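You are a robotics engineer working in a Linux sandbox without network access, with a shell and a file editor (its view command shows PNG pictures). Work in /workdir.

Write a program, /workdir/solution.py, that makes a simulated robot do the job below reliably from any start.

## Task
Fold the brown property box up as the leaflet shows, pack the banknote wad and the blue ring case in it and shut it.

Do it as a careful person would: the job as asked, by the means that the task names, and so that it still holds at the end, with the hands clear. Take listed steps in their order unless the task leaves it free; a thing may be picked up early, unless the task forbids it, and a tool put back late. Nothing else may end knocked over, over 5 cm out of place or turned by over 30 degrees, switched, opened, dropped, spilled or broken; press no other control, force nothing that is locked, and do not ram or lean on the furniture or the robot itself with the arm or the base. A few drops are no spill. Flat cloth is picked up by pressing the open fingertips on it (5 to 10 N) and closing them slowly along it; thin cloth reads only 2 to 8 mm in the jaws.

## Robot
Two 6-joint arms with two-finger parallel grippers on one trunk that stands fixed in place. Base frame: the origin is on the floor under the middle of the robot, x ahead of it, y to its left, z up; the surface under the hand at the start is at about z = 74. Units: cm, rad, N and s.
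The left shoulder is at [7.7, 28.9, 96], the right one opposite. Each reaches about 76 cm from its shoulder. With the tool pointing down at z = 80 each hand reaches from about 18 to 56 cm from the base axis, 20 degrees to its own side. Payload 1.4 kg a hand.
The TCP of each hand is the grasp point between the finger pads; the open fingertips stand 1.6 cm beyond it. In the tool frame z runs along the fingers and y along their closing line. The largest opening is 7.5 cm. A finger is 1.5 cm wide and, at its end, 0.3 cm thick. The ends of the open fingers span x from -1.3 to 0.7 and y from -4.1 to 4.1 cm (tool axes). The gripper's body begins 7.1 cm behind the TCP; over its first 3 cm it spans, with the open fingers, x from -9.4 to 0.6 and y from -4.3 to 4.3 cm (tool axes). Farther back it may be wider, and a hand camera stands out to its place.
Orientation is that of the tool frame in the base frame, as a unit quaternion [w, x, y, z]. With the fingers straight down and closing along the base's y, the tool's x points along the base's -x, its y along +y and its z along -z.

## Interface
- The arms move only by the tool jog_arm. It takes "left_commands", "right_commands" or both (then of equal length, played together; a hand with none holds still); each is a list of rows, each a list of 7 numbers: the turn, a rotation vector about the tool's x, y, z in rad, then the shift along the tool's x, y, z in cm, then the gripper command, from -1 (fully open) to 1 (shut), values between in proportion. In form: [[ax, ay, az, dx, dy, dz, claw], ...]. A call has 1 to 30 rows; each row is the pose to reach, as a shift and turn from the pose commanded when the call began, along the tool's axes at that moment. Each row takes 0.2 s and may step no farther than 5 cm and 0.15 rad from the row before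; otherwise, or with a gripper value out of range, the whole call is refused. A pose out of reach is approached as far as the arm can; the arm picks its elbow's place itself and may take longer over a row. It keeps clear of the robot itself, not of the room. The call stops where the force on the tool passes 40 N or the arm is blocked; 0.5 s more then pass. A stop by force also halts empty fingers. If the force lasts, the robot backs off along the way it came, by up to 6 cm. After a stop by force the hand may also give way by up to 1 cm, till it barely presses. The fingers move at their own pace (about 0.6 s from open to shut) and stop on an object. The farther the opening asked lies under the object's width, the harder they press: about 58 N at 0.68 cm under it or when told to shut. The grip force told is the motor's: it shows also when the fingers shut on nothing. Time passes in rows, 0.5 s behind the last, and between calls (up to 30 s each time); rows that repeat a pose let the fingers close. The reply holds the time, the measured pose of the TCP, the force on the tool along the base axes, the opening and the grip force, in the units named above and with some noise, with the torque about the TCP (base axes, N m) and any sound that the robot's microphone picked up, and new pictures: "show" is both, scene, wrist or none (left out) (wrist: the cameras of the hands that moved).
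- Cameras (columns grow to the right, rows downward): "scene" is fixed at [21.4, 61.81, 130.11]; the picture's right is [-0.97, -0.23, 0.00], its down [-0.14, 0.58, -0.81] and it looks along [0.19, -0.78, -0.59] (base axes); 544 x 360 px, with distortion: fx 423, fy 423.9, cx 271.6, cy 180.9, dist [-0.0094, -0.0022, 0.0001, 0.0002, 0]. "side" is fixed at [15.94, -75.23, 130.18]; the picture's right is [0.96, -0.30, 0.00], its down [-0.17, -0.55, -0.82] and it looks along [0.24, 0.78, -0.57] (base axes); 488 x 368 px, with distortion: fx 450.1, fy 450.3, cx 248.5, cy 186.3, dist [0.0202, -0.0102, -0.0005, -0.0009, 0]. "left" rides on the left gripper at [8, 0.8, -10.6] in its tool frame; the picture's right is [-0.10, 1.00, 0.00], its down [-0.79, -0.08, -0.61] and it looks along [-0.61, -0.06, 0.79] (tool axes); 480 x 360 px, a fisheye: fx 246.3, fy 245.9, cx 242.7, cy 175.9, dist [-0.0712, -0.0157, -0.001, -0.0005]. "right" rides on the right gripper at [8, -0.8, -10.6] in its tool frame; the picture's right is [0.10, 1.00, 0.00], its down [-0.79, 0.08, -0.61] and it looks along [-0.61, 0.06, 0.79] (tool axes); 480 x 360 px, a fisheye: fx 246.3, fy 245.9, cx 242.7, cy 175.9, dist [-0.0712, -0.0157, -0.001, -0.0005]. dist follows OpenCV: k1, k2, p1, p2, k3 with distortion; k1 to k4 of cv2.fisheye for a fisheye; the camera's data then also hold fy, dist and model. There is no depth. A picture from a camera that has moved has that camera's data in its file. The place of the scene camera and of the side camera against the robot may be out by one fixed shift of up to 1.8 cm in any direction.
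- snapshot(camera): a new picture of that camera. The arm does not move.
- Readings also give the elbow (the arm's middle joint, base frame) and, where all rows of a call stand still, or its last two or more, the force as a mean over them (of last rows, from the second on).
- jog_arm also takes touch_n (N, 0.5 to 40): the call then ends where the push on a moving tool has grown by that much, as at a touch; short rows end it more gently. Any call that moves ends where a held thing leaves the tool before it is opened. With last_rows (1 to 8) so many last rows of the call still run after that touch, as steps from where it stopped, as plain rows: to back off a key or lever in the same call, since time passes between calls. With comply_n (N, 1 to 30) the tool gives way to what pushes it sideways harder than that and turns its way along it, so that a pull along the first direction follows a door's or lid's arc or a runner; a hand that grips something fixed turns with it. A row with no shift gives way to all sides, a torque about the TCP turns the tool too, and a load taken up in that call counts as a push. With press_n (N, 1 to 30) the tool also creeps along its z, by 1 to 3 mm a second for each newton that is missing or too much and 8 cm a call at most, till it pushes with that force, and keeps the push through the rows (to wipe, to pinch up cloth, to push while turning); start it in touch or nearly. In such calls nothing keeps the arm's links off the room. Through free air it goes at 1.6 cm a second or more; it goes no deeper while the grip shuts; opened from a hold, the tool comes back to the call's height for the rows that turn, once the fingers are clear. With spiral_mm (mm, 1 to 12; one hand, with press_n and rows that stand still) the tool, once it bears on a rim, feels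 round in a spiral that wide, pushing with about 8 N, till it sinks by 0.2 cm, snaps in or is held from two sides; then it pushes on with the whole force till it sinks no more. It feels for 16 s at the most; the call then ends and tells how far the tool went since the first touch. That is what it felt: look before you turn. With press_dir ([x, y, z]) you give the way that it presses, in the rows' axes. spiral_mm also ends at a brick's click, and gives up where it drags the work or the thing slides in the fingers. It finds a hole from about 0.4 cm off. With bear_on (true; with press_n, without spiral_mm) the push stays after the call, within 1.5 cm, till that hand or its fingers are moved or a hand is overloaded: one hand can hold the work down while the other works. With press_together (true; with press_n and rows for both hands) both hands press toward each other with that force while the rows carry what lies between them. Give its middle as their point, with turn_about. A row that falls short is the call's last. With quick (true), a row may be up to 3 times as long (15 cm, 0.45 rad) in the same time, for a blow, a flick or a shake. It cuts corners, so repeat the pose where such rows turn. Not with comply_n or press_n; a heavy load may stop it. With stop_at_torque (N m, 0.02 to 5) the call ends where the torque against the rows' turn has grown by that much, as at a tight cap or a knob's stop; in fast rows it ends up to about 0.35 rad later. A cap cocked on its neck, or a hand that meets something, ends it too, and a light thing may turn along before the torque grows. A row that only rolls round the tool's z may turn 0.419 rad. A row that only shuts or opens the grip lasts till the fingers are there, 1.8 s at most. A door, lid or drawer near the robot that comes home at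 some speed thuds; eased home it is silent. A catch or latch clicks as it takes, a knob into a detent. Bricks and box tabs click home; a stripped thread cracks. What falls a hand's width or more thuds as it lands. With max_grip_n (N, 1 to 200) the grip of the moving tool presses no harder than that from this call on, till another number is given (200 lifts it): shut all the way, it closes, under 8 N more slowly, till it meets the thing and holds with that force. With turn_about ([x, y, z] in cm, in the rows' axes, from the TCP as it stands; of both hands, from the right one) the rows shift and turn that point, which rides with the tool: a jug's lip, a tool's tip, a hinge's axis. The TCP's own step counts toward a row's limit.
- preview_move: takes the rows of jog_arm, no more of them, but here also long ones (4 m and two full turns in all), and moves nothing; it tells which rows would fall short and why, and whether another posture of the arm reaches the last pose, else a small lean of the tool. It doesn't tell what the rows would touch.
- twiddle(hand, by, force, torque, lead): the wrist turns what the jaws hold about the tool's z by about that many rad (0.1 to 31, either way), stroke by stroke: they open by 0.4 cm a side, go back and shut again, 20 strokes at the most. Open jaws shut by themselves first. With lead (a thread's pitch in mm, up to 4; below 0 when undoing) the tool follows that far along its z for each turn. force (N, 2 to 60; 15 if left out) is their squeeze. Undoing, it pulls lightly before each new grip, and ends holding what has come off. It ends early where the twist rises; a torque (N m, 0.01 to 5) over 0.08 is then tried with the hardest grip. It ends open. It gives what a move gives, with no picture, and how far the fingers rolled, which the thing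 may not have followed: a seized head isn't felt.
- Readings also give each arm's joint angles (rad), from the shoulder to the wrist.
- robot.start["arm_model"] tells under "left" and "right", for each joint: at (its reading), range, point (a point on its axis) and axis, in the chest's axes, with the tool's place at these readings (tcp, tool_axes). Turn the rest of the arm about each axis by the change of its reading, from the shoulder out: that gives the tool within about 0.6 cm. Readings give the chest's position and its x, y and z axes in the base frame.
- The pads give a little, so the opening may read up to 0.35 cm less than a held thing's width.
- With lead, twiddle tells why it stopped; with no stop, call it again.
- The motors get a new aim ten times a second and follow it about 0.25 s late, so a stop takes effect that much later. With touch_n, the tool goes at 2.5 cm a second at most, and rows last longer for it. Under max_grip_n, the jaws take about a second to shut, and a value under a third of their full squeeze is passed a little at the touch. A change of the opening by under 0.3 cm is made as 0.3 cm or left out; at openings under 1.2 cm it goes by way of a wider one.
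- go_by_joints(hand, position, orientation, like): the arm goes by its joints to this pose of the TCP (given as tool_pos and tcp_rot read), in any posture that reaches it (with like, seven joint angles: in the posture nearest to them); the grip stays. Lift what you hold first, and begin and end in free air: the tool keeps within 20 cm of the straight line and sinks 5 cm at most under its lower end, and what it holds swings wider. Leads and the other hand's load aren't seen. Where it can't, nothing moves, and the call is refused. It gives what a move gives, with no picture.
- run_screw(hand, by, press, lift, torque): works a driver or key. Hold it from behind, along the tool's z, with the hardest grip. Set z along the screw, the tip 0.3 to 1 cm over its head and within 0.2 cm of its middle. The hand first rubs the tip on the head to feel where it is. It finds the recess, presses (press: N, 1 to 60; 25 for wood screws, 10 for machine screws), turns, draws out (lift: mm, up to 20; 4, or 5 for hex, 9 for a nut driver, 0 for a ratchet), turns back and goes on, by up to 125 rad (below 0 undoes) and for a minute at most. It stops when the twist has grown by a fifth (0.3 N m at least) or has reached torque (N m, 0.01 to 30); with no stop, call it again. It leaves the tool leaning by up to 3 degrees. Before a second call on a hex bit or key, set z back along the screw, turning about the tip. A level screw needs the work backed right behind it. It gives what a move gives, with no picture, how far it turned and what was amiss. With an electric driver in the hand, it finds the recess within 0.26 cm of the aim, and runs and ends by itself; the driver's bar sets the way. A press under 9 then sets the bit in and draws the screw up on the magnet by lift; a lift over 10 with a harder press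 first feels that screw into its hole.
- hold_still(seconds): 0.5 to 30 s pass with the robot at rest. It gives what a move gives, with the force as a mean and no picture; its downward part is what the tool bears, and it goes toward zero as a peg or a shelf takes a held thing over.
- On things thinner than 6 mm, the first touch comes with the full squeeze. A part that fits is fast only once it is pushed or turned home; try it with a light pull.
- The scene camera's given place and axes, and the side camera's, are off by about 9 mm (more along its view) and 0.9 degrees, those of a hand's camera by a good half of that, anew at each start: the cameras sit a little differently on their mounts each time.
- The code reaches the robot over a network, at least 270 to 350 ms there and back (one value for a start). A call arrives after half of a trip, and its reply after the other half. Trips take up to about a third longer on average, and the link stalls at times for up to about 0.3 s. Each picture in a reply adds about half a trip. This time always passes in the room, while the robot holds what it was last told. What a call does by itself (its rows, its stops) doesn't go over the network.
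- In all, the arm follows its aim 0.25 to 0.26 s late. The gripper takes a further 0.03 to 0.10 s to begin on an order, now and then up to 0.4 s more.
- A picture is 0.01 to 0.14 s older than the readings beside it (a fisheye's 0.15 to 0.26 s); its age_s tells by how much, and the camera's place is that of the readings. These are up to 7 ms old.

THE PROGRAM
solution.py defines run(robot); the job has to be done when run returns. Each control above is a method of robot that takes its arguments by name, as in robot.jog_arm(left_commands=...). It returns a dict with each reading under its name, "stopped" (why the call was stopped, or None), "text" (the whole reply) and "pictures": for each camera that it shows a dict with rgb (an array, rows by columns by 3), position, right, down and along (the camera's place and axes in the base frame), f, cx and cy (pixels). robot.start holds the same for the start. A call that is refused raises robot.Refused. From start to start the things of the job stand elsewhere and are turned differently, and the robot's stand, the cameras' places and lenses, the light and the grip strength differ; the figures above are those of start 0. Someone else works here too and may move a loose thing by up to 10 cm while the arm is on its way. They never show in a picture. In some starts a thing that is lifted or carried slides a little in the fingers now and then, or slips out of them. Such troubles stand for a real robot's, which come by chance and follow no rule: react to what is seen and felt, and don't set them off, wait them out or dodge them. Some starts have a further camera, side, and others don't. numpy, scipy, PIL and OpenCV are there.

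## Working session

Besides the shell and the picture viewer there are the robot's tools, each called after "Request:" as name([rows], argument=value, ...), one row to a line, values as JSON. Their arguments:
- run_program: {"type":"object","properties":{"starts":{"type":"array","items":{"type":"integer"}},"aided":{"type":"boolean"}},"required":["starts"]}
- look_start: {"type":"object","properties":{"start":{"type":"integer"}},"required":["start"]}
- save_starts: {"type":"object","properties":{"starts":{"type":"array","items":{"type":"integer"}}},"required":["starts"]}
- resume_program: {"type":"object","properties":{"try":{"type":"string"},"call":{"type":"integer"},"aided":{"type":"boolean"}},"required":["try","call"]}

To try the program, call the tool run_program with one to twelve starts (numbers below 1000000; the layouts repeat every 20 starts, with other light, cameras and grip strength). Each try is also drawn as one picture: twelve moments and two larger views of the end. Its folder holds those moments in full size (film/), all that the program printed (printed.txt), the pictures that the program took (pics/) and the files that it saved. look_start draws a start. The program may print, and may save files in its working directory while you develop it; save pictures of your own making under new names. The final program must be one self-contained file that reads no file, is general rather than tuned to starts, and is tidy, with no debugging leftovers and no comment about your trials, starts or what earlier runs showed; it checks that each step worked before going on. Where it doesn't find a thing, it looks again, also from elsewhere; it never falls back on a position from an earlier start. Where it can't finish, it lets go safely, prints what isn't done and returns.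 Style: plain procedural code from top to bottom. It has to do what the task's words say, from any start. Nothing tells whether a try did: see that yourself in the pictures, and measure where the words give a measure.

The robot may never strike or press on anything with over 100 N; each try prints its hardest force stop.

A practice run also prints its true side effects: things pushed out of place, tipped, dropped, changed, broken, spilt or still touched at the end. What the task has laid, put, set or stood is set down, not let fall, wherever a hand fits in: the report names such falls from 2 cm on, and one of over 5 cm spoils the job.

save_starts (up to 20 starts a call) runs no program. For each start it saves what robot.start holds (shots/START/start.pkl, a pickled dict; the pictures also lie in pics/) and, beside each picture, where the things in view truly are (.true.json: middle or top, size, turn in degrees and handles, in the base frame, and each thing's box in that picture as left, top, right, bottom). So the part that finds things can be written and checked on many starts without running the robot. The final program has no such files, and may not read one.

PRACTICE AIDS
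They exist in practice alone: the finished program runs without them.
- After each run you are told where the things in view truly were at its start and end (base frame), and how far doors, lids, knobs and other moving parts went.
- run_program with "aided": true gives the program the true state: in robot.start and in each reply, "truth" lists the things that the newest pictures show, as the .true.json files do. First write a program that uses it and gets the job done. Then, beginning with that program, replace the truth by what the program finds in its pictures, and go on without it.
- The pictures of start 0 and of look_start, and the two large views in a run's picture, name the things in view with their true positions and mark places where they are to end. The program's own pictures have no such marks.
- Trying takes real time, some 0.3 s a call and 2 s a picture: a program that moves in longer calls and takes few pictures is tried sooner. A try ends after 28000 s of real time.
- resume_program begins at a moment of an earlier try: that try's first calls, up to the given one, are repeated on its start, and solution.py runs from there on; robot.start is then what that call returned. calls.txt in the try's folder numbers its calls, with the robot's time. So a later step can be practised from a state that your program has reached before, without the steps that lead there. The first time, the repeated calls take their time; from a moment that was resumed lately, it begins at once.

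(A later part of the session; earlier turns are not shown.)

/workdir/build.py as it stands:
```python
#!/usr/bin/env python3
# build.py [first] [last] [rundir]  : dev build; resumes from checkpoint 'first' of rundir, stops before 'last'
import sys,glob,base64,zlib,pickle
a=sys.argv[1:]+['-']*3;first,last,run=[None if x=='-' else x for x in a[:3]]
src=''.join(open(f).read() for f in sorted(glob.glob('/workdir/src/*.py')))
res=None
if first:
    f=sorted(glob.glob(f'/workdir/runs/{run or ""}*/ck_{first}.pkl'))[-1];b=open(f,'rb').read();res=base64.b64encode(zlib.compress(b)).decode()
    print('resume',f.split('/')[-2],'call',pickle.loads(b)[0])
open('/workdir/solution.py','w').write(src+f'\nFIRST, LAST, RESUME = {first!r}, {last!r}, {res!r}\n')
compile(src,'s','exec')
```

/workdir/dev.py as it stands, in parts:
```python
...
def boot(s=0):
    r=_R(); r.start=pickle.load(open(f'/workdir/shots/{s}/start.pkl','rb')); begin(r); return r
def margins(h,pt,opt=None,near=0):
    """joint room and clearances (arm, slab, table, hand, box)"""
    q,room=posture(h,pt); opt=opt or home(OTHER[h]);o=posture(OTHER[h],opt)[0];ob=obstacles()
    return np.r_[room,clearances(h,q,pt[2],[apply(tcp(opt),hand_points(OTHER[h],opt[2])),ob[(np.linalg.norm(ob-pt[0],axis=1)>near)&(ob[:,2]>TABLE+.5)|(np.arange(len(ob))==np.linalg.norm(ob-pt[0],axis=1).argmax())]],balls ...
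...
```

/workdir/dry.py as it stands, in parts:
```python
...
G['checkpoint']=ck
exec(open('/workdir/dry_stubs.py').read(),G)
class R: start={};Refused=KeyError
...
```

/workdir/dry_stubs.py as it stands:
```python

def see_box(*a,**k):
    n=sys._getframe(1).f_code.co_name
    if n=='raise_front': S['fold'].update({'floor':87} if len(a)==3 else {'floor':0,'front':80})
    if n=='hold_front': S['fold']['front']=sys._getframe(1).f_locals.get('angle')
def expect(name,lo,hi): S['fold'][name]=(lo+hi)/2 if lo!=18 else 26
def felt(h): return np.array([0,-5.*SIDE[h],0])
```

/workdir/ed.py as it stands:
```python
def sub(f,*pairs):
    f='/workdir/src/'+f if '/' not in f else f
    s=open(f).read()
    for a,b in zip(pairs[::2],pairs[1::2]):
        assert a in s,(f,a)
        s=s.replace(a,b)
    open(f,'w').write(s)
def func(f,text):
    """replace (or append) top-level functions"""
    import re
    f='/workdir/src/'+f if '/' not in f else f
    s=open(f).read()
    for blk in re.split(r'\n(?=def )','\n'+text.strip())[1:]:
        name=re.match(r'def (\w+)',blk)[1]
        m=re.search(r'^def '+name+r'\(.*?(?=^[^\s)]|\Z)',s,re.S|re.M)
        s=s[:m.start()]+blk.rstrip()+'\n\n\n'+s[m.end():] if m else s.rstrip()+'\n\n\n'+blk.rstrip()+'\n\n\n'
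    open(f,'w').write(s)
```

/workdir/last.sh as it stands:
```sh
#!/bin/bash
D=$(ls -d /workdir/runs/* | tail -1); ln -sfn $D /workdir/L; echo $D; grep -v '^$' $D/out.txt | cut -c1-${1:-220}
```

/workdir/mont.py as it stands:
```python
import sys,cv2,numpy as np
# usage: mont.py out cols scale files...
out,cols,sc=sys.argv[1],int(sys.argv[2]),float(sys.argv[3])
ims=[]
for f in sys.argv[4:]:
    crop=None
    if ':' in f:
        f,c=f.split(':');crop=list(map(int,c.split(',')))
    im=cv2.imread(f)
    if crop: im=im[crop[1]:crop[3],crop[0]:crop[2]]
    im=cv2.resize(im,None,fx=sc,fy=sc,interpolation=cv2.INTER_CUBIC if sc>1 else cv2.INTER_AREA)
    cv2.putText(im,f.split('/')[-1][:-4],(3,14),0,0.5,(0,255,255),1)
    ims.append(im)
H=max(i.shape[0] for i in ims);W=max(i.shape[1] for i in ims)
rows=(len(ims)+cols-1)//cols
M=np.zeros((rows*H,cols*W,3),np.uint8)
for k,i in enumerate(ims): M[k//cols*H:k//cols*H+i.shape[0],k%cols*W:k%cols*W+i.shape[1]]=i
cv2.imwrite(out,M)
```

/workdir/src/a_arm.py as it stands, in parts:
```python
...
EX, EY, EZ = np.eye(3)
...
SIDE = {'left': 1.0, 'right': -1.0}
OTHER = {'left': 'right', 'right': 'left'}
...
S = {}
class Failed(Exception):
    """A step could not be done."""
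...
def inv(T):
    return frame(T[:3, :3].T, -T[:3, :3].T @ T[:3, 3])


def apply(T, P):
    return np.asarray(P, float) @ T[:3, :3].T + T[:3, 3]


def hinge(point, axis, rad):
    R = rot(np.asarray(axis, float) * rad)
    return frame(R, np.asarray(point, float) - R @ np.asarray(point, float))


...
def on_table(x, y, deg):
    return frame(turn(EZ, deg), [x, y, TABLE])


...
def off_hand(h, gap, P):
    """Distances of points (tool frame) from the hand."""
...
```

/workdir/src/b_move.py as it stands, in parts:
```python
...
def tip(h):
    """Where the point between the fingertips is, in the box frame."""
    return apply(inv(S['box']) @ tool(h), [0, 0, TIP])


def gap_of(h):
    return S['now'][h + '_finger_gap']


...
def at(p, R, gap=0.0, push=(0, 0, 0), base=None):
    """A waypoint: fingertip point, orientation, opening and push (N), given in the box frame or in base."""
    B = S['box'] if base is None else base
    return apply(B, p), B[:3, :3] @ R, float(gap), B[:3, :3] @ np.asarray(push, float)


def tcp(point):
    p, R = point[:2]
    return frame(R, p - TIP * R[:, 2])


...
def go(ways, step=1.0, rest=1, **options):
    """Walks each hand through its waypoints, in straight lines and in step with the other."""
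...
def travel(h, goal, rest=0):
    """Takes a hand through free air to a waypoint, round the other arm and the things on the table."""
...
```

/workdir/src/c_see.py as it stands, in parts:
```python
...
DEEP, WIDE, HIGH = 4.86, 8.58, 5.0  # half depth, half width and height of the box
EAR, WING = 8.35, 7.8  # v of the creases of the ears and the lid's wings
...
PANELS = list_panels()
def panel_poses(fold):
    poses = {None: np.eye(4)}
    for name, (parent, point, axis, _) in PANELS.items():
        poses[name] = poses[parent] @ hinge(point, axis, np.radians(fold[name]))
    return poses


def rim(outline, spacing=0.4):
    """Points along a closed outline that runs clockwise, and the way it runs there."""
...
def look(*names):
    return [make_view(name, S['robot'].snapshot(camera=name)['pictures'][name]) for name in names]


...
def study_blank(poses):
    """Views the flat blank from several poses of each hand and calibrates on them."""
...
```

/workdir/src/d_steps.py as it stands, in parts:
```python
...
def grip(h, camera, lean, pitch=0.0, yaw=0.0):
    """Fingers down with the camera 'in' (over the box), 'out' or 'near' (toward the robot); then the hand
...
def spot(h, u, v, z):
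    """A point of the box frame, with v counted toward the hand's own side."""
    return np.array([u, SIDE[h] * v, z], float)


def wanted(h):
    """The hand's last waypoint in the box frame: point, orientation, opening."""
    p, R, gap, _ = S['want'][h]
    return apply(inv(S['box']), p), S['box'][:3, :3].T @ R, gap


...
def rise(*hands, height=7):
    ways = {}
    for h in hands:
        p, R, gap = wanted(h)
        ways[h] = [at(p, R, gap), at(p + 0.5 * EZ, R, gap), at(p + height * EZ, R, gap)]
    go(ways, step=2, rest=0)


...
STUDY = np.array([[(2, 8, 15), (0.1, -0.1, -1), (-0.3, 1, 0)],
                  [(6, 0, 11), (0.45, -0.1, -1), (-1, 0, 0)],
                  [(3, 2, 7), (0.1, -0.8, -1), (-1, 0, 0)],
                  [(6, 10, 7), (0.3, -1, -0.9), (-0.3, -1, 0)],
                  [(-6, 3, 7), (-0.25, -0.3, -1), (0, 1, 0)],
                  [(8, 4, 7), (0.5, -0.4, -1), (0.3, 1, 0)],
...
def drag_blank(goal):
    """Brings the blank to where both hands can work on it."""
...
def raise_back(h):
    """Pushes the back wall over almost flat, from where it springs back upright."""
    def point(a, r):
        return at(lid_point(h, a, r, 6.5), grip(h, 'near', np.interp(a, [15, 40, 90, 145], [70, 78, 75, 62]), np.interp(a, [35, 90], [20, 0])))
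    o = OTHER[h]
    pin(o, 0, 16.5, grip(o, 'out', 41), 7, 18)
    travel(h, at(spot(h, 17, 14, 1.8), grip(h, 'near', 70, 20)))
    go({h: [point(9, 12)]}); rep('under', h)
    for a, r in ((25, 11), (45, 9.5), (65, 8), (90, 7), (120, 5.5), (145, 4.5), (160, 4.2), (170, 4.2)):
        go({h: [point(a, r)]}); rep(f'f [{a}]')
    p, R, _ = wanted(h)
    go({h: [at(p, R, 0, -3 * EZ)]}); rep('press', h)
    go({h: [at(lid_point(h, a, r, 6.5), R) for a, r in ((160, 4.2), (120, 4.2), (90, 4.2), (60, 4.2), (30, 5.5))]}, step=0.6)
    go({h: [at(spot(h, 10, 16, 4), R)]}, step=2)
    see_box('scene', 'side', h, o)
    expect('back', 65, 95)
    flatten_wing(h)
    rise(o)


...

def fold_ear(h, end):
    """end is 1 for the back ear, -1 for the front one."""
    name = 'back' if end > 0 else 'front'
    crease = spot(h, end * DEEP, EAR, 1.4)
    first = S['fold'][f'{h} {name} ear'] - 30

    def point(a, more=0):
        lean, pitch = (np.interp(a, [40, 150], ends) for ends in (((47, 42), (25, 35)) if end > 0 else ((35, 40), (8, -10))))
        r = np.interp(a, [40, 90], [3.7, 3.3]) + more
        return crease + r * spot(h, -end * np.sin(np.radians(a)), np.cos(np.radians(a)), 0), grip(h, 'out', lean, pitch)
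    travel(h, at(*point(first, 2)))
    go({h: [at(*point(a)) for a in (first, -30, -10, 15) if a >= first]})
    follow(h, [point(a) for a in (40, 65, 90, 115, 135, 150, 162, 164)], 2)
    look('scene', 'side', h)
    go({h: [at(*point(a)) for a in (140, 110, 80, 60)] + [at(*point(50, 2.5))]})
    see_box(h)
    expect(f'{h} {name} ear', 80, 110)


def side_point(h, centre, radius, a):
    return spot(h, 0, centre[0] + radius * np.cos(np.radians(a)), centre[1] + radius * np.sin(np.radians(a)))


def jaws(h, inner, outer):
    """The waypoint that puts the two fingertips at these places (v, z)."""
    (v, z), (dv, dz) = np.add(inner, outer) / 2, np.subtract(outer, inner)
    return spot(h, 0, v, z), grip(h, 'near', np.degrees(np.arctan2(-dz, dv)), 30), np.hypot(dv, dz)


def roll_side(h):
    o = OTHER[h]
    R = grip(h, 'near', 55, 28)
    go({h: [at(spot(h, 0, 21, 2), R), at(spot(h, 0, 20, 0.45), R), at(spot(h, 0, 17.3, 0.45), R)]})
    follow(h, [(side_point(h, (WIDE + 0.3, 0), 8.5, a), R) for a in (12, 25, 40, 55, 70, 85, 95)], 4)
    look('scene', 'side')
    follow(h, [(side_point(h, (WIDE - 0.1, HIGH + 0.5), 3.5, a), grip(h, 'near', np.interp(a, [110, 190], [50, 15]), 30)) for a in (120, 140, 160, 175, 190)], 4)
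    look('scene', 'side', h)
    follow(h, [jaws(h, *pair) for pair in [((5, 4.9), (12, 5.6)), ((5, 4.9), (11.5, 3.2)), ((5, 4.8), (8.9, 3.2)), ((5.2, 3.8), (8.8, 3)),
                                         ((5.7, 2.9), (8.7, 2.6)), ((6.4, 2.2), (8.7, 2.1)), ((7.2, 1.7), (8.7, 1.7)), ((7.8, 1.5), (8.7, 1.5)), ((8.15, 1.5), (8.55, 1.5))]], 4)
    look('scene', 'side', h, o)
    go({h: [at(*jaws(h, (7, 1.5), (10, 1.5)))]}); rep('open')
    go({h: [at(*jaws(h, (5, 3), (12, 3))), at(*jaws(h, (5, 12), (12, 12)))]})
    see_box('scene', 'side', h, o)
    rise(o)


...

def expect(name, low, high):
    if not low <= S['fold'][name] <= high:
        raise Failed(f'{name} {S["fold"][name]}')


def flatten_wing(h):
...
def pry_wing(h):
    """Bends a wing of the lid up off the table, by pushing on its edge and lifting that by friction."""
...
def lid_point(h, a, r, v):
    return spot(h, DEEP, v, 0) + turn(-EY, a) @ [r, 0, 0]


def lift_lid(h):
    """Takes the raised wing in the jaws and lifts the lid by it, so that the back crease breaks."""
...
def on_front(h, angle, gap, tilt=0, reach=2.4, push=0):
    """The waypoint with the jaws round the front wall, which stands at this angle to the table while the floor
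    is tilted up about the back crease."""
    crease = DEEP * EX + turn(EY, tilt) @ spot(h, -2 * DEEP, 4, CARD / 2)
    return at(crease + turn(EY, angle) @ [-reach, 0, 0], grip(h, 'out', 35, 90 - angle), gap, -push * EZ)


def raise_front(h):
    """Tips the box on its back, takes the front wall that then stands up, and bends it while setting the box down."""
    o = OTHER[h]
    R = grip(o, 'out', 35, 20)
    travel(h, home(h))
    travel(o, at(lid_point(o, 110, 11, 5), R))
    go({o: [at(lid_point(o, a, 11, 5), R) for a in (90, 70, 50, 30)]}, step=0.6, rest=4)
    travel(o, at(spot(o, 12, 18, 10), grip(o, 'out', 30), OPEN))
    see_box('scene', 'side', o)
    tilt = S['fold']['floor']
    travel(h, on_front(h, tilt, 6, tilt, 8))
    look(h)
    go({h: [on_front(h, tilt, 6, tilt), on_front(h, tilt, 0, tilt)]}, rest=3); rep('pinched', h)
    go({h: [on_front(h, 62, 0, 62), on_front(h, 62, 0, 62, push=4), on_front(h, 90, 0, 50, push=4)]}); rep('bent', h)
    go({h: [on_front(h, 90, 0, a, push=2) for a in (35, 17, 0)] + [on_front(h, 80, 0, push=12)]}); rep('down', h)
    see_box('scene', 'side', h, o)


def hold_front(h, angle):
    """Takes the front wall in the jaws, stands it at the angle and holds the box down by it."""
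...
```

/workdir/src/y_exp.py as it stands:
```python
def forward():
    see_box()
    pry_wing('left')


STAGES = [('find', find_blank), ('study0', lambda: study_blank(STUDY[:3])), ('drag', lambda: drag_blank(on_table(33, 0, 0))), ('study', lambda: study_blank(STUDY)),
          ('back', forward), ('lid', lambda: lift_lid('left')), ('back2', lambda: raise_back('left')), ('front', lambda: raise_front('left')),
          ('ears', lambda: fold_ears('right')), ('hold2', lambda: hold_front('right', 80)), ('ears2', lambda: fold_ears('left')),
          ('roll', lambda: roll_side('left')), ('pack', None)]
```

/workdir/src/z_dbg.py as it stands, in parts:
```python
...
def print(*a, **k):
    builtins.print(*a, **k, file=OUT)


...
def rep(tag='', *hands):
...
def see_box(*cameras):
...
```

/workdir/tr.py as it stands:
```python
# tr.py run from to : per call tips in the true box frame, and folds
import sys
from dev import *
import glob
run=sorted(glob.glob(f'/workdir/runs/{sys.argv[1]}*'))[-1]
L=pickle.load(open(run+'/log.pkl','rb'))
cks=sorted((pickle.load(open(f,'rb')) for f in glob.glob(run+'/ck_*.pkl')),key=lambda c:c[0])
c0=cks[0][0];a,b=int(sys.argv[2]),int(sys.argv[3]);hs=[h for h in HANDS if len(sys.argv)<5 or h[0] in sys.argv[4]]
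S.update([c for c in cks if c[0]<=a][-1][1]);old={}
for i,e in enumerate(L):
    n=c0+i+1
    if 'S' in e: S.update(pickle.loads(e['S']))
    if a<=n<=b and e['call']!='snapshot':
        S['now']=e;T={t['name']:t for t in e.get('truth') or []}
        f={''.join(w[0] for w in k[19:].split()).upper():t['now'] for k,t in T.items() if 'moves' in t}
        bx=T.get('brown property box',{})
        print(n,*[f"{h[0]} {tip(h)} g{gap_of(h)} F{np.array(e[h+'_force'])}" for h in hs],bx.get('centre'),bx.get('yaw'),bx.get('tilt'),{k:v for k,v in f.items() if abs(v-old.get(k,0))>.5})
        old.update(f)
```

Request:
resume_program(try="017_start13", call=60, aided=true)

```text
start 13: the program ran to its end; ended at 310 s after 92 calls; force stops 0; side effects: property box front is still touched; picture: runs/042_start13/film.png
truly, at the start (base frame, cm): brown property box middle [31.1, -2.1, 74.1], turned -105.0 degrees; banknote wad middle [44.8, 27.8, 74.9], turned 92.0 degrees; brown property box inside top [31.5, -2.2, 74.2], turned -105.0 degrees; blue ring case middle [43.9, -28.7, 75.2], turned 85.0 degrees; brown property box right back ear middle [35.4, -14.0, 74.1], turned to 0.0 degrees (shut 90.0, open 0.0); brown property box right lid wing middle [42.9, -15.1, 74.1], turned to 0.0 degrees (shut 90.0, open 0.0); brown property box right inner wall middle [26.9, -18.0, 74.1], turned to -0.0 degrees (shut 90.0, open 0.0); brown property box right wall top middle [27.6, -15.5, 74.1], turned to -0.0 degrees (shut 90.0, open 0.0); brown property box right outer wall middle [28.3, -12.8, 74.1], turned to -0.0 degrees (shut 90.0, open 0.0); brown property box left front ear middle [26.8, 9.8, 74.1], turned to -0.0 degrees (shut 90.0, open 0.0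); brown property box left outer wall middle [33.9, 8.7, 74.1], turned to -0.0 degrees (shut 90.0, open 0.0); brown property box left wall top middle [34.6, 11.3, 74.1], turned to -0.0 degrees (shut 90.0, open 0.0); brown property box back wall middle [38.2, -3.9, 74.1], turned to -0.0 degrees (shut 90.0, open 0.0); brown property box lid middle [45.2, -5.8, 74.1], turned to -0.0 degrees (shut 90.0, open 0.0); brown property box front wall middle [24.0, -0.2, 74.1], turned to 0.0 degrees (shut 90.0, open 0.0); brown property box left inner wall middle [35.3, 13.9, 74.1], turned to -0.0 degrees (shut 90.0, open 0.0)
truly, at the end (base frame, cm): brown property box middle [33.7, 3.4, 74.1], turned -86.0 degrees; banknote wad middle [44.8, 27.8, 74.9], turned 92.0 degrees; brown property box inside top [34.1, 3.4, 74.2], turned -86.0 degrees; blue ring case middle [43.9, -28.7, 75.2], turned 85.0 degrees; brown property box right inner wall middle [34.7, -13.1, 74.2], turned to 0.4 degrees (shut 90.0, open 0.0); brown property box right wall top middle [34.5, -10.4, 74.1], turned to 1.3 degrees (shut 90.0, open 0.0); brown property box front wall middle [28.5, 3.1, 76.5], turned to 82.1 degrees (shut 90.0, open 0.0); brown property box right outer wall middle [34.4, -7.7, 74.1], turned to -0.0 degrees (shut 90.0, open 0.0); brown property box left front ear middle [27.9, 13.5, 76.4], turned to 0.2 degrees (shut 90.0, open 0.0); brown property box right front ear middle [29.2, -7.3, 76.4], turned to 1.4 degrees (shut 90.0, open 0.0); brown property box right back ear middle [38.3, -6.4, 76.5], turned to 32.7 degrees (shut 90.0, open 0.0); brown property box left outer wall middle [33.0, 14.5, 74.1], turned to 0.6 degrees (shut 90.0, open 0.0); brown property box left wall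 top middle [32.8, 17.2, 74.2], turned to 0.1 degrees (shut 90.0, open 0.0); brown property box back wall middle [38.8, 3.7, 76.6], turned to 84.1 degrees (shut 90.0, open 0.0); brown property box left back ear middle [38.2, 14.1, 76.4], turned to -3.4 degrees (shut 90.0, open 0.0); brown property box right lid wing middle [40.1, -5.8, 83.9], turned to 0.2 degrees (shut 90.0, open 0.0)
truly, parts that move: brown property box right back ear turns from 90 (shut) to 0 (open) degrees: 0 at the start, -17.6 to 32.7 on the way, 32.7 at the end; brown property box right lid wing turns from 90 (shut) to 0 (open) degrees: 0 at the start, 0 to 0.2 on the way, 0.2 at the end; brown property box right inner wall turns from 90 (shut) to 0 (open) degrees: -0 at the start, -0 to 3.7 on the way, 0.4 at the end; brown property box right wall top turns from 90 (shut) to 0 (open) degrees: -0 at the start, -0.3 to 3.7 on the way, 1.3 at the end; brown property box right outer wall turns from 90 (shut) to 0 (open) degrees: -0 at the start, -1.3 to 3.5 on the way, -0 at the end; brown property box left front ear turns from 90 (shut) to 0 (open) degrees: -0 at the start, -0 to 0.2 on the way, 0.2 at the end; brown property box left outer wall turns from 90 (shut) to 0 (open) degrees: -0 at the start, -0 to 0.6 on the way, 0.6 at the end; brown property box left wall top turns from 90 (shut) to 0 (open) degrees: -0 at the start, -0 to 0.1 on the way, 0.1 at the end
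```

```bash
cd /workdir && ./last.sh 150 | grep -v "lags\|] f \[\|after"
```

```text
/workdir/runs/042_start13
[60] == before back
[60] see box [33.1, 0.8, 74.1] y-3 t0 
[63] see box [33.3, 0.9, 74.1] y-2 t0 
[69] pry [-0.13  0.1   0.08] [ 0.29 -2.95  3.18] [ 0.33 -1.06 -0.71] 
[76] pry [-0.04  0.06  0.11] [ 0.56 -1.    2.4 ] [ 0.49 -4.86 -0.7 ] LW=39.9
[82] see box [33.2, 0.9, 74.1] y-3 t0 LW=16.1
[82] == before lid
[86] round box [33.3, 1.0, 74.1] y-3 t0  | l tip [15.7  10.14  1.46] err [0.1  0.24 0.06] gap 2.6
[87] pinched box [33.3, 1.0, 74.1] y-2 t0 back=1 LW=28 lid=-1.4 | l tip [15.61 10.24  1.41] err [ 0.01 -0.06  0.06] gap 0.1
[88] up box [33.2, 1.1, 74.1] y-1 t0 back=57.1 LW=28.9 lid=2.3 | l tip [ 8.94 10.44  9.49] err [ 0.16  0.14 -0.67] gap 0.1
[94] see box [33.3, 1.1, 74.1] y-2 t0 back=23.4 LW=17.6
[94] == before back2
[98] under box [33.3, 1.1, 74.4] y-2 t2 LW=19.8 lid=-0.3 RFE=1.5 RO=1.6 | l tip [16.95  6.69  2.01] err [0.24 0.19 0.13] gap 0.0
[107] press back=150 LBE=-17.6 RBE=-17.6 | l tip [1.16 6.17 2.46] err [ 0.44 -0.33  1.73] gap 0.0
[113] see back=84.1 LBE=-6.2 RBE=-6.2
[115] pinched back=81.4 lid=2.9
[116] turned back=82.5 LW=-14.8 lid=1.6
[117] turned LW=-26.4 RO=-1
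[119] see LW=-4.2
[120] == before front
[128] see box [37.4, 1.0, 78.9] y-1 t74 back=73.6 lid=0.6 RBE=-1.6
[131] pinched box [37.5, 1.0, 78.9] y-2 t74  | l tip [ 1.67  3.94 11.58] err [ 0.08 -0.06 -0.09] gap 0.13
[132] bent box [35.4, 1.2, 77.7] y-2 t48 back=72 front=41.6 LBE=-3.4 RBE=-0.6 RO=1.9 | l tip [-1.72  4.09  9.46] err [-0.39  0.09 -0.43] gap 0.13
[133] down box [33.5, 1.3, 74.1] y-1 t0 front=81.2 LW=-1.3 RBE=-3.4 | l tip [-5.76  3.94  2.17] err [-0.48 -0.06 -0.27] gap 0.13
[137] == before ears
[152] see box [33.7, 3.4, 74.1] y4 t0 back=84.1 front=82.2 RBE=32.7
expect:976 < fold_ear:940 < fold_ears:1080 < <lambda>:1091 Failed('right back ear 32.7')
[152] cpu 3.17
```

```bash
cd /workdir && python3 tr.py 042 138 151 | cut -c1-200; python3 mont.py v/a.png 3 1 $(ls L/pics/*.png | tail -4 | head -3)
```

```text
138 l [-5.77  3.94  2.16] g0.13 F[ 3.4 -2.5  7. ] r [  7.84 -12.63   1.62] g0.0 F[ 4.2  0.3 -2.7] [33.5, 1.3, 74.1] -91.0 0 {'RBE': -3.4, 'FW': 81.2, 'ROW': 0.9, 'LOW': 0.6, 'BW': 72.0, 'LBE': -3.4}
139 l [-5.74  3.91  2.22] g0.13 F[ 3.  -2.   6.5] r [  4.23 -11.65   1.83] g0.0 F[ 3.6 -0.6 -4.7] [33.5, 1.3, 74.1] -91.0 0 {'RBE': 17.7, 'ROW': -0.0, 'RFE': 1.4, 'BW': 96.6}
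140 l [-5.74  3.91  2.22] g0.13 F[ 2.3 -2.   6.9] r [  3.99 -11.67   2.04] g0.0 F[ 4.8 -3.1 -3.1] [33.4, 1.3, 74.2] -91.0 1 {'FW': 82.6}
141 l [-6.04  4.21  2.2 ] g0.13 F[ 2.5  0.9 10.2] r [  3.6  -11.45   1.9 ] g0.0 F[ 5.4 -9.3  4.7] [33.2, 1.6, 74.1] -91.0 0 {'RWT': 1.4, 'FW': 81.6, 'ROW': -1.3, 'BW': 99.9}
142 l [-6.22  4.57  2.21] g0.13 F[ 0.6  2.2 13.5] r [  3.7  -10.77   2.  ] g0.0 F[ -0.1 -15.7   9.2] [33.0, 2.2, 74.1] -90.0 0 {'RBE': 20.4, 'FW': 82.5, 'ROW': -0.1, 'BW': 96.2}
143 l [-6.28  4.87  2.21] g0.13 F[ 0.1  4.2 16.9] r [  3.99 -10.16   2.06] g0.0 F[ -5.5 -18.6  12.2] [33.0, 2.7, 74.1] -88.0 0 {'RBE': 23.3, 'FW': 83.2, 'BW': 95.4}
144 l [-6.3   5.23  2.14] g0.16 F[-0.1  5.1 18.1] r [ 4.5  -9.32  2.1 ] g0.0 F[ -4.3 -19.   15.2] [33.2, 3.3, 74.1] -86.0 0 {'RBE': 26.3, 'BW': 94.8}
145 l [-6.12  5.4   2.16] g0.18 F[-1.4  5.7 17.8] r [ 5.   -8.79  2.13] g0.0 F[ -5.6 -19.5  14.5] [33.5, 3.6, 74.1] -84.0 0 {'RBE': 27.8}
146 l [-5.92  5.62  2.17] g0.18 F[-0.9  6.2 17.4] r [ 5.75 -8.24  2.19] g0.0 F[ -9.4 -16.2  15. ] [33.8, 4.0, 74.1] -82.0 0 {'RBE': 28.8}
147 l [-5.93  5.62  2.17] g0.18 F[ 0.   5.7 16.3] r [ 5.88 -8.25  2.22] g0.0 F[ -9.6 -16.5  15.9] [33.8, 4.0, 74.1] -82.0 0 {'RBE': 27.7, 'BW': 93.0}
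151 l [-5.29  5.27  2.17] g0.13 F[ 0.4  4.3 15.5] r [  0.26 -12.42   1.42] g0.0 F[-0.2  2.5 -6.1] [33.7, 3.4, 74.1] -86.0 0 {'FW': 82.2, 'RBE': 32.7, 'BW': 84.1}
```

View /workdir/v/a.png

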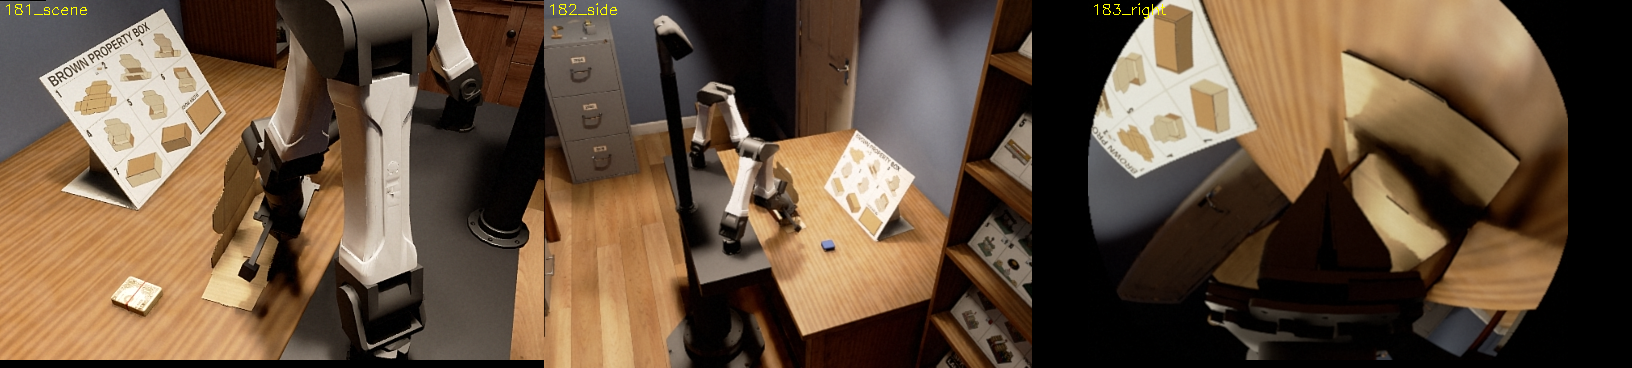

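```bash
cd /workdir && python3 - <<'E'
from ed import *
func('d_steps.py','''
def fold_ear(h, end):
    """end is 1 for the back ear, -1 for the front one."""
    name = 'back' if end > 0 else 'front'
    crease = spot(h, end * (DEEP + 0.2), EAR, 1.1 if end > 0 else 1.6)
    first = S['fold'][f'{h} {name} ear'] - 30

    def point(a, more=0):
        if end > 0:
            R = grip(h, 'near', 57, 0, np.interp(a, [20, 165], [0, 42]))
        else:
            R = grip(h, 'out', np.interp(a, [40, 150], [35, 40]), np.interp(a, [40, 150], [8, -10]))
        r = np.interp(a, [40, 90], [3.6, 3.3]) + more
        return crease + r * spot(h, -end * np.sin(np.radians(a)), np.cos(np.radians(a)), 0), R
    travel(h, at(*point(first, 2)))
    go({h: [at(*point(a)) for a in (first, -30, -10, 15) if a >= first]})
    follow(h, [point(a) for a in (40, 65, 90, 115, 135, 150, 162, 168)], 2)
    look('scene', 'side', h)
    go({h: [at(*point(a)) for a in (140, 110, 80, 60)] + [at(*point(50, 2.5))]})
    see_box(h)
    expect(f'{h} {name} ear', 80, 110)


def follow(h, points, limit=3.0):
    """Pushes along the waypoints, aiming beyond each by what the fingertips fell short before."""
    lead = np.zeros(3)
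    for p, *rest in points:
        go({h: [at(p + lead, *rest)]})
        lead = lead + 0.7 * (p - tip(h))
        rep(f'f {p} err {tip(h) - p}')
        lead *= min(1, limit / np.linalg.norm(lead))
        if np.linalg.norm(felt(h)) > 14:
            raise Failed('the card jammed')
''')
E
./build.py ears roll 042; ./dry.py
```

```text
resume 042_start13 call 137
 dry done
```

Request:
resume_program(try="042_start13", call=137, aided=true)

```text
start 13: the program ran to its end; ended at 376 s after 54 calls; force stops 0; side effects: property box front is still touched; picture: runs/043_start13/film.png
truly, at the start (base frame, cm): brown property box middle [31.1, -2.1, 74.1], turned -105.0 degrees; banknote wad middle [44.8, 27.8, 74.9], turned 92.0 degrees; brown property box inside top [31.5, -2.2, 74.2], turned -105.0 degrees; blue ring case middle [43.9, -28.7, 75.2], turned 85.0 degrees; brown property box right back ear middle [35.4, -14.0, 74.1], turned to 0.0 degrees (shut 90.0, open 0.0); brown property box right lid wing middle [42.9, -15.1, 74.1], turned to 0.0 degrees (shut 90.0, open 0.0); brown property box right inner wall middle [26.9, -18.0, 74.1], turned to -0.0 degrees (shut 90.0, open 0.0); brown property box right wall top middle [27.6, -15.5, 74.1], turned to -0.0 degrees (shut 90.0, open 0.0); brown property box right outer wall middle [28.3, -12.8, 74.1], turned to -0.0 degrees (shut 90.0, open 0.0); brown property box left front ear middle [26.8, 9.8, 74.1], turned to -0.0 degrees (shut 90.0, open 0.0); brown property box left outer wall middle [33.9, 8.7, 74.1], turned to -0.0 degrees (shut 90.0, open 0.0); brown property box left wall top middle [34.6, 11.3, 74.1], turned to -0.0 degrees (shut 90.0, open 0.0); brown property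 box back wall middle [38.2, -3.9, 74.1], turned to -0.0 degrees (shut 90.0, open 0.0); brown property box lid middle [45.2, -5.8, 74.1], turned to -0.0 degrees (shut 90.0, open 0.0); brown property box front wall middle [24.0, -0.2, 74.1], turned to 0.0 degrees (shut 90.0, open 0.0); brown property box left inner wall middle [35.3, 13.9, 74.1], turned to -0.0 degrees (shut 90.0, open 0.0)
truly, at the end (base frame, cm): brown property box middle [33.6, 1.4, 74.1], turned -92.0 degrees; banknote wad middle [44.8, 27.8, 74.9], turned 92.0 degrees; brown property box inside top [34.0, 1.3, 74.2], turned -92.0 degrees; blue ring case middle [43.9, -28.7, 75.2], turned 85.0 degrees; brown property box left wall top middle [34.0, 15.2, 74.2], turned to 0.1 degrees (shut 90.0, open 0.0); brown property box left outer wall middle [33.9, 12.4, 74.1], turned to 0.6 degrees (shut 90.0, open 0.0); brown property box left inner wall middle [34.1, 17.8, 74.2], turned to -0.0 degrees (shut 90.0, open 0.0); brown property box right front ear middle [30.1, -6.7, 76.8], turned to 96.0 degrees (shut 90.0, open 0.0); brown property box front wall middle [28.3, 1.5, 76.5], turned to 79.8 degrees (shut 90.0, open 0.0); brown property box left front ear middle [28.7, 11.9, 76.4], turned to 0.2 degrees (shut 90.0, open 0.0); brown property box left back ear middle [40.7, 10.9, 76.1], turned to 49.0 degrees (shut 90.0, open 0.0); brown property box right outer wall middle [33.3, -9.7, 74.1], turned to 0.9 degrees (shut 90.0, open 0.0); brown property box right wall top middle [33.2, -12.5, 74.2], turned to 0.2 degrees (shut 90.0, open 0.0); brown property box right back ear middle [40.1, -7.4, 76.6], turned to 82.5 degrees (shut 90.0, open 0.0); brown property box right inner wall middle [33.1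, -15.1, 74.2], turned to 0.3 degrees (shut 90.0, open 0.0); brown property box back wall middle [40.9, 1.1, 74.6], turned to 12.2 degrees (shut 90.0, open 0.0)
truly, parts that move: brown property box right back ear turns from 90 (shut) to 0 (open) degrees: 0 at the start, -17.6 to 145.6 on the way, 82.5 at the end; brown property box right lid wing turns from 90 (shut) to 0 (open) degrees: 0 at the start, 0 to 0.2 on the way, 0.2 at the end; brown property box right inner wall turns from 90 (shut) to 0 (open) degrees: -0 at the start, -0 to 3.7 on the way, 0.3 at the end; brown property box right wall top turns from 90 (shut) to 0 (open) degrees: -0 at the start, -0.3 to 3.7 on the way, 0.2 at the end; brown property box right outer wall turns from 90 (shut) to 0 (open) degrees: -0 at the start, -1 to 3.5 on the way, 0.9 at the end; brown property box left front ear turns from 90 (shut) to 0 (open) degrees: -0 at the start, -0 to 0.2 on the way, 0.2 at the end; brown property box left outer wall turns from 90 (shut) to 0 (open) degrees: -0 at the start, -0 to 0.6 on the way, 0.6 at the end; brown property box left wall top turns from 90 (shut) to 0 (open) degrees: -0 at the start, -0 to 0.1 on the way, 0.1 at the end
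```

```bash
cd /workdir && ./last.sh 150 | grep -v "lags\|after" | sed 's/f \[[^]]*\]//'
```

```text
/workdir/runs/043_start13
[137] == before ears
[140]  err [ 0.4  -0.21 -0.08] box [33.5, 1.3, 74.1] y-1 t0 back=77 front=81.2 LBE=-3.4 RBE=43.8 RFE=1.4 RO=0.9
[141]  err [-0.07 -0.08 -0.21] back=74.9 RBE=68.4
[142]  err [-0.23  0.04 -0.01] back=67.2 RBE=85.9
[143]  err [-0.38 -0.06 -0.27] back=65.5 RBE=103
[144]  err [-0.4  -0.03 -0.21] back=56.8 RBE=120
[145]  err [-0.34  0.03 -0.18] back=46.7 RBE=133
[146]  err [-0.28  0.01 -0.18] back=32.4 RBE=142
[147]  err [-0.2  -0.03 -0.18] back=22.5 RBE=146
[152] see back=37.7 RBE=82.5
[155]  err [-0.36 -0.01 -0.09] box [33.5, 1.4, 74.1] y-1 t0 RFE=48.3
[156]  err [-0.07 -0.2  -0.08] RFE=72.9
[157]  err [ 0.05 -0.24 -0.03] RFE=94.7
[158]  err [0.49 0.03 0.07] RFE=118
[159]  err [0.19 0.05 0.03] RFE=139
[160]  err [ 0.12  0.07 -0.02] RFE=153
[161]  err [ 0.11  0.23 -0.01] RFE=164
[162]  err [ 0.13 -0.02  0.12] RFE=169
[167] see RFE=96.1
[167] == before hold2
[170] pinched  | r tip [-5.3  -4.18  2.31] err [-0.06 -0.18 -0.14] gap 0.16
[176] see box [33.6, 1.4, 74.1] y-2 t0 front=79.9
[176] == before ears2
[179]  err [ 0.23  0.31 -0.14] back=56.2 LBE=33.4 LW=-1.3
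[180]  err [-0.22 -0.03 -0.18] back=49.5 LBE=48.5
[181]  err [-0.15 -0.04 -0.05] back=40.1 LBE=59.7
[182]  err [-0.1  -0.03 -0.01] back=31.3 LBE=71.8
[183]  err [-0.27  0.07 -0.04] back=25 LBE=80.8
[184]  err [-0.2  -0.08  0.04] back=12.9 LBE=86.8
[185]  err [ 0.07 -0.02  0.07] back=2 LBE=89
[186]  err [-0.14 -0.04 -0.  ] back=-0 LW=-0.1
[191] see back=12.2 LBE=49
expect:981 < fold_ear:945 < fold_ears:1085 < <lambda>:1096 Failed('left back ear 49.0')
[191] cpu 1.4
```

```bash
cd /workdir
python3 - <<'E'
from ed import *
func('d_steps.py','''
def on_lid(h, angle, gap, out=0, push=0):
    """The waypoint with the jaws round the lid and one of its wings, or so far out from there."""
    R = grip(h, 'out', 60, angle - 90)
    return at(lid_point(h, angle, 9.5, 6.8) - out * R[:, 2], R, gap, -push * EZ)


def let_go(h, gap=3, out=7):
    p, R, shut = wanted(h)
    go({h: [at(p, R, shut), at(p, R, gap), at(p, R, gap), at(p - out * R[:, 2], R, gap)]}, step=1.5)


def fold_back_ear(h):
    o = OTHER[h]
    now = S['fold']['back']
    travel(o, on_lid(o, now, 5, 8))
    go({o: [on_lid(o, now, 5), on_lid(o, now, 0)]}, rest=3); rep('pinched', o)
    if gap_of(h) > 3:
        rise(h, height=3)
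    else:
        let_go(h)
    go({o: [on_lid(o, 84, 0), on_lid(o, 84, 0, push=10)]})
    see_box('scene', 'side', h, o)
    fold_ear(h, 1)
    if h == 'left':
        let_go(o)
        see_box('scene', 'side', h, o)
''')
sub('d_steps.py',"1.1 if end > 0 else 1.6","2.0 if end > 0 else 1.6","grip(h, 'near', 57, 0,","grip(h, 'near', 66, 0,","    flatten_wing(h)\n    rise(o)\n","    flatten_wing(h)\n",
"""    o = OTHER[h]
    R = grip(h, 'near', 55, 28)
    go({h: [at(spot(h, 0, 21, 2), R), at(spot(h, 0, 20, 0.45), R), at(spot(h, 0, 17.3, 0.45), R)]})
""","""    o = OTHER[h]
    R = grip(h, 'near', 70, 0)
    travel(h, at(spot(h, 10, 12, 4), R))
    go({h: [at(spot(h, u, 6.5, 4), R) for u in (8, 5.3)]}); rep('nudged', h)
    go({h: [at(spot(h, 8, 6.5, 4), R), at(spot(h, 10, 14, 4), R)]}, step=0.6); rep('left')
    R = grip(h, 'near', 55, 28)
    travel(h, at(spot(h, 0, 22, 1.5), R))
    held = on_front(o, 88, 0, push=2)
    T = S['box'] @ hinge(spot(o, 0, WIDE, 0), SIDE[h] * EX, np.radians(8)) @ inv(S['box'])
    go({o: [held, at(*held, base=T)]}); rep('tilted', o)
    go({h: [at(spot(h, 0, 20, 0.6), R), at(spot(h, 0, 17.3, 0.6), R), at(spot(h, 0, 17.3, 2), R)]}); rep('under', h)
    go({o: [held, on_front(o, 89, 0, push=14)]}); rep('down', o)
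""","for a in (12, 25, 40, 55, 70, 85, 95)","for a in (25, 40, 55, 70, 85, 95)","    see_box('scene', 'side', h, o)\n    rise(o)\n\n\ndef hold_floor","    see_box('scene', 'side', h, o)\n\n\ndef hold_floor")
open('src/y_exp.py','w').write('''STAGES = [('find', find_blank), ('study0', lambda: study_blank(STUDY[:3])), ('drag', lambda: drag_blank(on_table(33, 0, 0))), ('study', lambda: study_blank(STUDY)),
          ('back', lambda: (see_box(), pry_wing('left'))), ('lid', lambda: lift_lid('left')), ('back2', lambda: raise_back('left')),
          ('bear', lambda: fold_back_ear('right')), ('bear2', lambda: fold_back_ear('left')), ('front', lambda: raise_front('left')),
          ('ears', lambda: fold_ear('right', -1)), ('hold2', lambda: hold_front('right', 80)), ('ears2', lambda: fold_ear('left', -1)),
          ('roll', lambda: roll_side('left')), ('hold3', lambda: hold_front('left', 88)), ('roll2', lambda: roll_side('right')), ('pack', None)]
''')
sub('/workdir/dry_stubs.py',"def expect","    if n=='fold_back_ear': S['fold']['back']=84\ndef expect")
E
./build.py back2 hold3 042; ./dry.py
```

```text
resume 042_start13 call 94
('l', 'raise_back:855') room*10,arm,slab,table,hand,box [ 4.18 27.42 18.46  0.05 25.42  0.  ]
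('l', 'raise_back:857') room*10,arm,slab,table,hand,box [ 2.54 24.12  6.71  0.46 21.56  0.  ]
('l', 'raise_back:860') room*10,arm,slab,table,hand,box [ 4.75 24.4   6.81  0.82 22.43  0.  ]
('l', 'raise_back:861') room*10,arm,slab,table,hand,box [ 4.59 27.2  15.77  2.74 24.85  0.  ]
('l', 'fold_back_ear:1111') room*10,arm,slab,table,hand,box [ 4.85 23.66 19.88  5.7  19.24  0.  ]
('l', 'fold_back_ear:1116') room*10,arm,slab,table,hand,box [ 5.12 23.96 18.86  5.92 18.9   0.  ]
('r', 'follow:917<fold_ear:940') room*10,arm,slab,table,hand,box [ 0.22 16.2   1.75  1.1  13.58  0.51]
('r', 'fold_ear:942<fold_back_ear:1118') room*10,arm,slab,table,hand,box [ 0.44 16.67  2.07  1.1  14.01  0.92]
('r', 'fold_back_ear:1111') room*10,arm,slab,table,hand,box [ 4.54 15.95 18.84  5.92 12.24  0.  ]
('l', 'let_go:1104<fold_back_ear:1115') room*10,arm,slab,table,hand,box [ 4.91 15.95 18.86  5.92 12.24  0.  ]
('r', 'fold_back_ear:1116') room*10,arm,slab,table,hand,box [ 5.   22.55 18.84  5.92 17.31  0.  ]
('l', 'follow:917<fold_ear:940') room*10,arm,slab,table,hand,box [-0.68 16.37  1.1   1.1  14.07  1.02]
commands:286 < play:8 < go:329 < follow:917 < fold_ear:940 < fold_back_ear:1118 < <lambda>:1126 Failed('the left hand cannot reach [37.  6. 76.]')
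 dry done
```

```bash
cd /workdir && cat > t.py <<'E'
from dev import *
import itertools
boot(0);h='left'
S['fold'].update(back=84)
other=None
def dense(names):
    po=panel_poses(S['fold']);return np.vstack([apply(S['box']@po[n],np.vstack([rim(PANELS[n][3],0.4)[0],PANELS[n][3]])) for n in names])
for x0,y0 in ((31,0),(33,4)):
 S['box']=on_table(x0,y0,0)
 for a in (90,130,168):
  S['fold']['left back ear']=a
  p=spot(h,DEEP+.2,EAR,2)+3.3*spot(h,-np.sin(np.radians(a)),np.cos(np.radians(a)),0)
  W=dense(['left wing','lid','tuck']);res=[]
  root=apply(S['box'],np.array([[DEEP+.1*z,EAR,z] for z in np.arange(0,5,.3)]))
  for cam,lean,pitch,yaw in itertools.product(('near',),(40,50,55,60,65),(0,10,20,30,40,50),(-15,0,15,30,45)):
    pt=at(p,grip(h,cam,lean,pitch,yaw));m=margins(h,pt);Ti=inv(tcp(pt))
    c=np.r_[m[0]*10,m[2],m[3]+.5,off_hand(h,0,apply(Ti,W)).min(),off_hand(h,0,apply(Ti,root)).min()*4]
    res.append((c.min(),lean,pitch,yaw,c))
  for r in sorted(res,key=lambda r:-r[0])[:3]: print(x0,a,r[1:])
E
python3 t.py
```

```text
31 90 (60, 0, 15, array([5.33, 3.15, 2.24, 2.14, 8.09]))
31 90 (40, 0, 45, array([3.56, 1.98, 2.31, 2.05, 9.9 ]))
31 90 (60, 20, 0, array([4.14, 1.91, 2.14, 2.58, 8.49]))
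31 130 (40, 30, 45, array([3.91, 1.65, 2.08, 3.19, 9.2 ]))
31 130 (40, 20, 45, array([3.64, 1.61, 2.15, 2.02, 8.54]))
31 130 (50, 0, 45, array([3.11, 1.66, 2.27, 1.5 , 7.79]))
31 168 (40, 40, 45, array([2.84, 2.11, 2.01, 1.86, 8.27]))
31 168 (40, 40, 30, array([4.12, 2.34, 2.01, 1.57, 7.71]))
31 168 (40, 30, 45, array([4.17, 3.49, 2.08, 1.57, 7.82]))
33 90 (50, 0, 45, array([ 2.84,  2.89,  2.27,  3.54, 10.03]))
33 90 (55, 0, 30, array([4.22, 3.41, 2.25, 2.81, 8.91]))
33 90 (60, 0, 30, array([4.03, 3.13, 2.24, 3.49, 8.98]))
33 130 (55, 0, 45, array([2.99, 2.68, 2.25, 2.21, 7.86]))
33 130 (50, 10, 45, array([2.5 , 2.91, 2.2 , 2.51, 8.11]))
33 130 (40, 30, 45, array([3.2 , 3.65, 2.08, 3.19, 9.2 ]))
33 168 (40, 40, 45, array([4.51, 3.84, 2.01, 1.86, 8.27]))
33 168 (50, 30, 45, array([2.99, 1.62, 2.08, 1.94, 7.75]))
33 168 (40, 40, 30, array([3.43, 3.46, 2.01, 1.57, 7.71]))
```

```bash
cd /workdir && python3 - <<'E'
from ed import *
sub('d_steps.py',"grip(h, 'near', 66, 0, np.interp(a, [20, 165], [0, 42]))","grip(h, 'near', *(np.interp(a, [20, 90, 140], ends) for ends in ((60, 55, 42), (0, 5, 35), (0, 25, 42))))")
E
./build.py back2 hold3 042; ./dry.py | grep -v "raise_back\|fold_back_ear:11.[1-6]"
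```

```text
resume 042_start13 call 94
('l', 'follow:917<fold_ear:940') room*10,arm,slab,table,hand,box [2.29 5.65 1.58 1.17 3.83 0.56]
('l', 'fold_ear:942<fold_back_ear:1118') room*10,arm,slab,table,hand,box [ 2.32 14.02  1.61  1.54 11.11  1.97]
('r', 'let_go:1104<fold_back_ear:1120') room*10,arm,slab,table,hand,box [ 4.54 23.59 18.84  5.92 20.47  0.  ]
('r', 'raise_front:1064') room*10,arm,slab,table,hand,box [ 7.19 23.68 12.31  5.07 19.16  0.  ]
('r', 'travel:425<raise_front:1065') room*10,arm,slab,table,hand,box [ 6.83 28.88 23.91  4.46 22.59  0.  ]
('l', 'roll_side:961') room*10,arm,slab,table,hand,box [ 3.2  15.78 11.27  2.47 14.03  0.  ]
('l', 'roll_side:962') room*10,arm,slab,table,hand,box [ 3.2  16.05 11.81  2.47 14.41  0.  ]
('l', 'travel:425<roll_side:964') room*10,arm,slab,table,hand,box [ 3.57 24.39  1.3   1.09 22.32  4.7 ]
('l', 'roll_side:968') room*10,arm,slab,table,hand,box [ 3.16 24.04  1.15  0.19 21.37  4.47]
('l', 'follow:917<roll_side:970') room*10,arm,slab,table,hand,box [ 2.44 11.47  0.89  2.39 10.38  3.97]
('l', 'follow:917<roll_side:972') room*10,arm,slab,table,hand,box [2.66 5.01 0.35 4.52 3.61 2.15]
('l', 'follow:917<roll_side:974') room*10,arm,slab,table,hand,box [4.56 2.43 0.36 1.2  2.74 0.76]
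('l', 'roll_side:977') room*10,arm,slab,table,hand,box [6.55 3.74 0.39 1.2  4.76 0.96]
('l', 'roll_side:978') room*10,arm,slab,table,hand,box [6.63 3.89 0.4  1.95 3.5  2.11]
 dry done
```

```bash
cd /workdir && python3 - <<'E'
from ed import *
sub('d_steps.py',"for a in (35, 17, 0)] + [on_front(h, 80, 0, push=12)]}); rep('down', h)","""for a in (35, 17, 0)]})
    S['box'] = on_table(37, 0, 0)
    go({h: [on_front(h, 85, 0, push=1), on_front(h, 80, 0), on_front(h, 80, 0, push=12)]}); rep('down', h)""")
E
./build.py back2 hold3 042; ./dry.py | grep  "roll_side\|Fail"
```

```text
resume 042_start13 call 94
('l', 'roll_side:961') room*10,arm,slab,table,hand,box [ 3.21 15.79 14.68  2.47 14.03  0.  ]
('l', 'roll_side:962') room*10,arm,slab,table,hand,box [ 3.2  16.06 15.22  2.47 14.41  0.  ]
```

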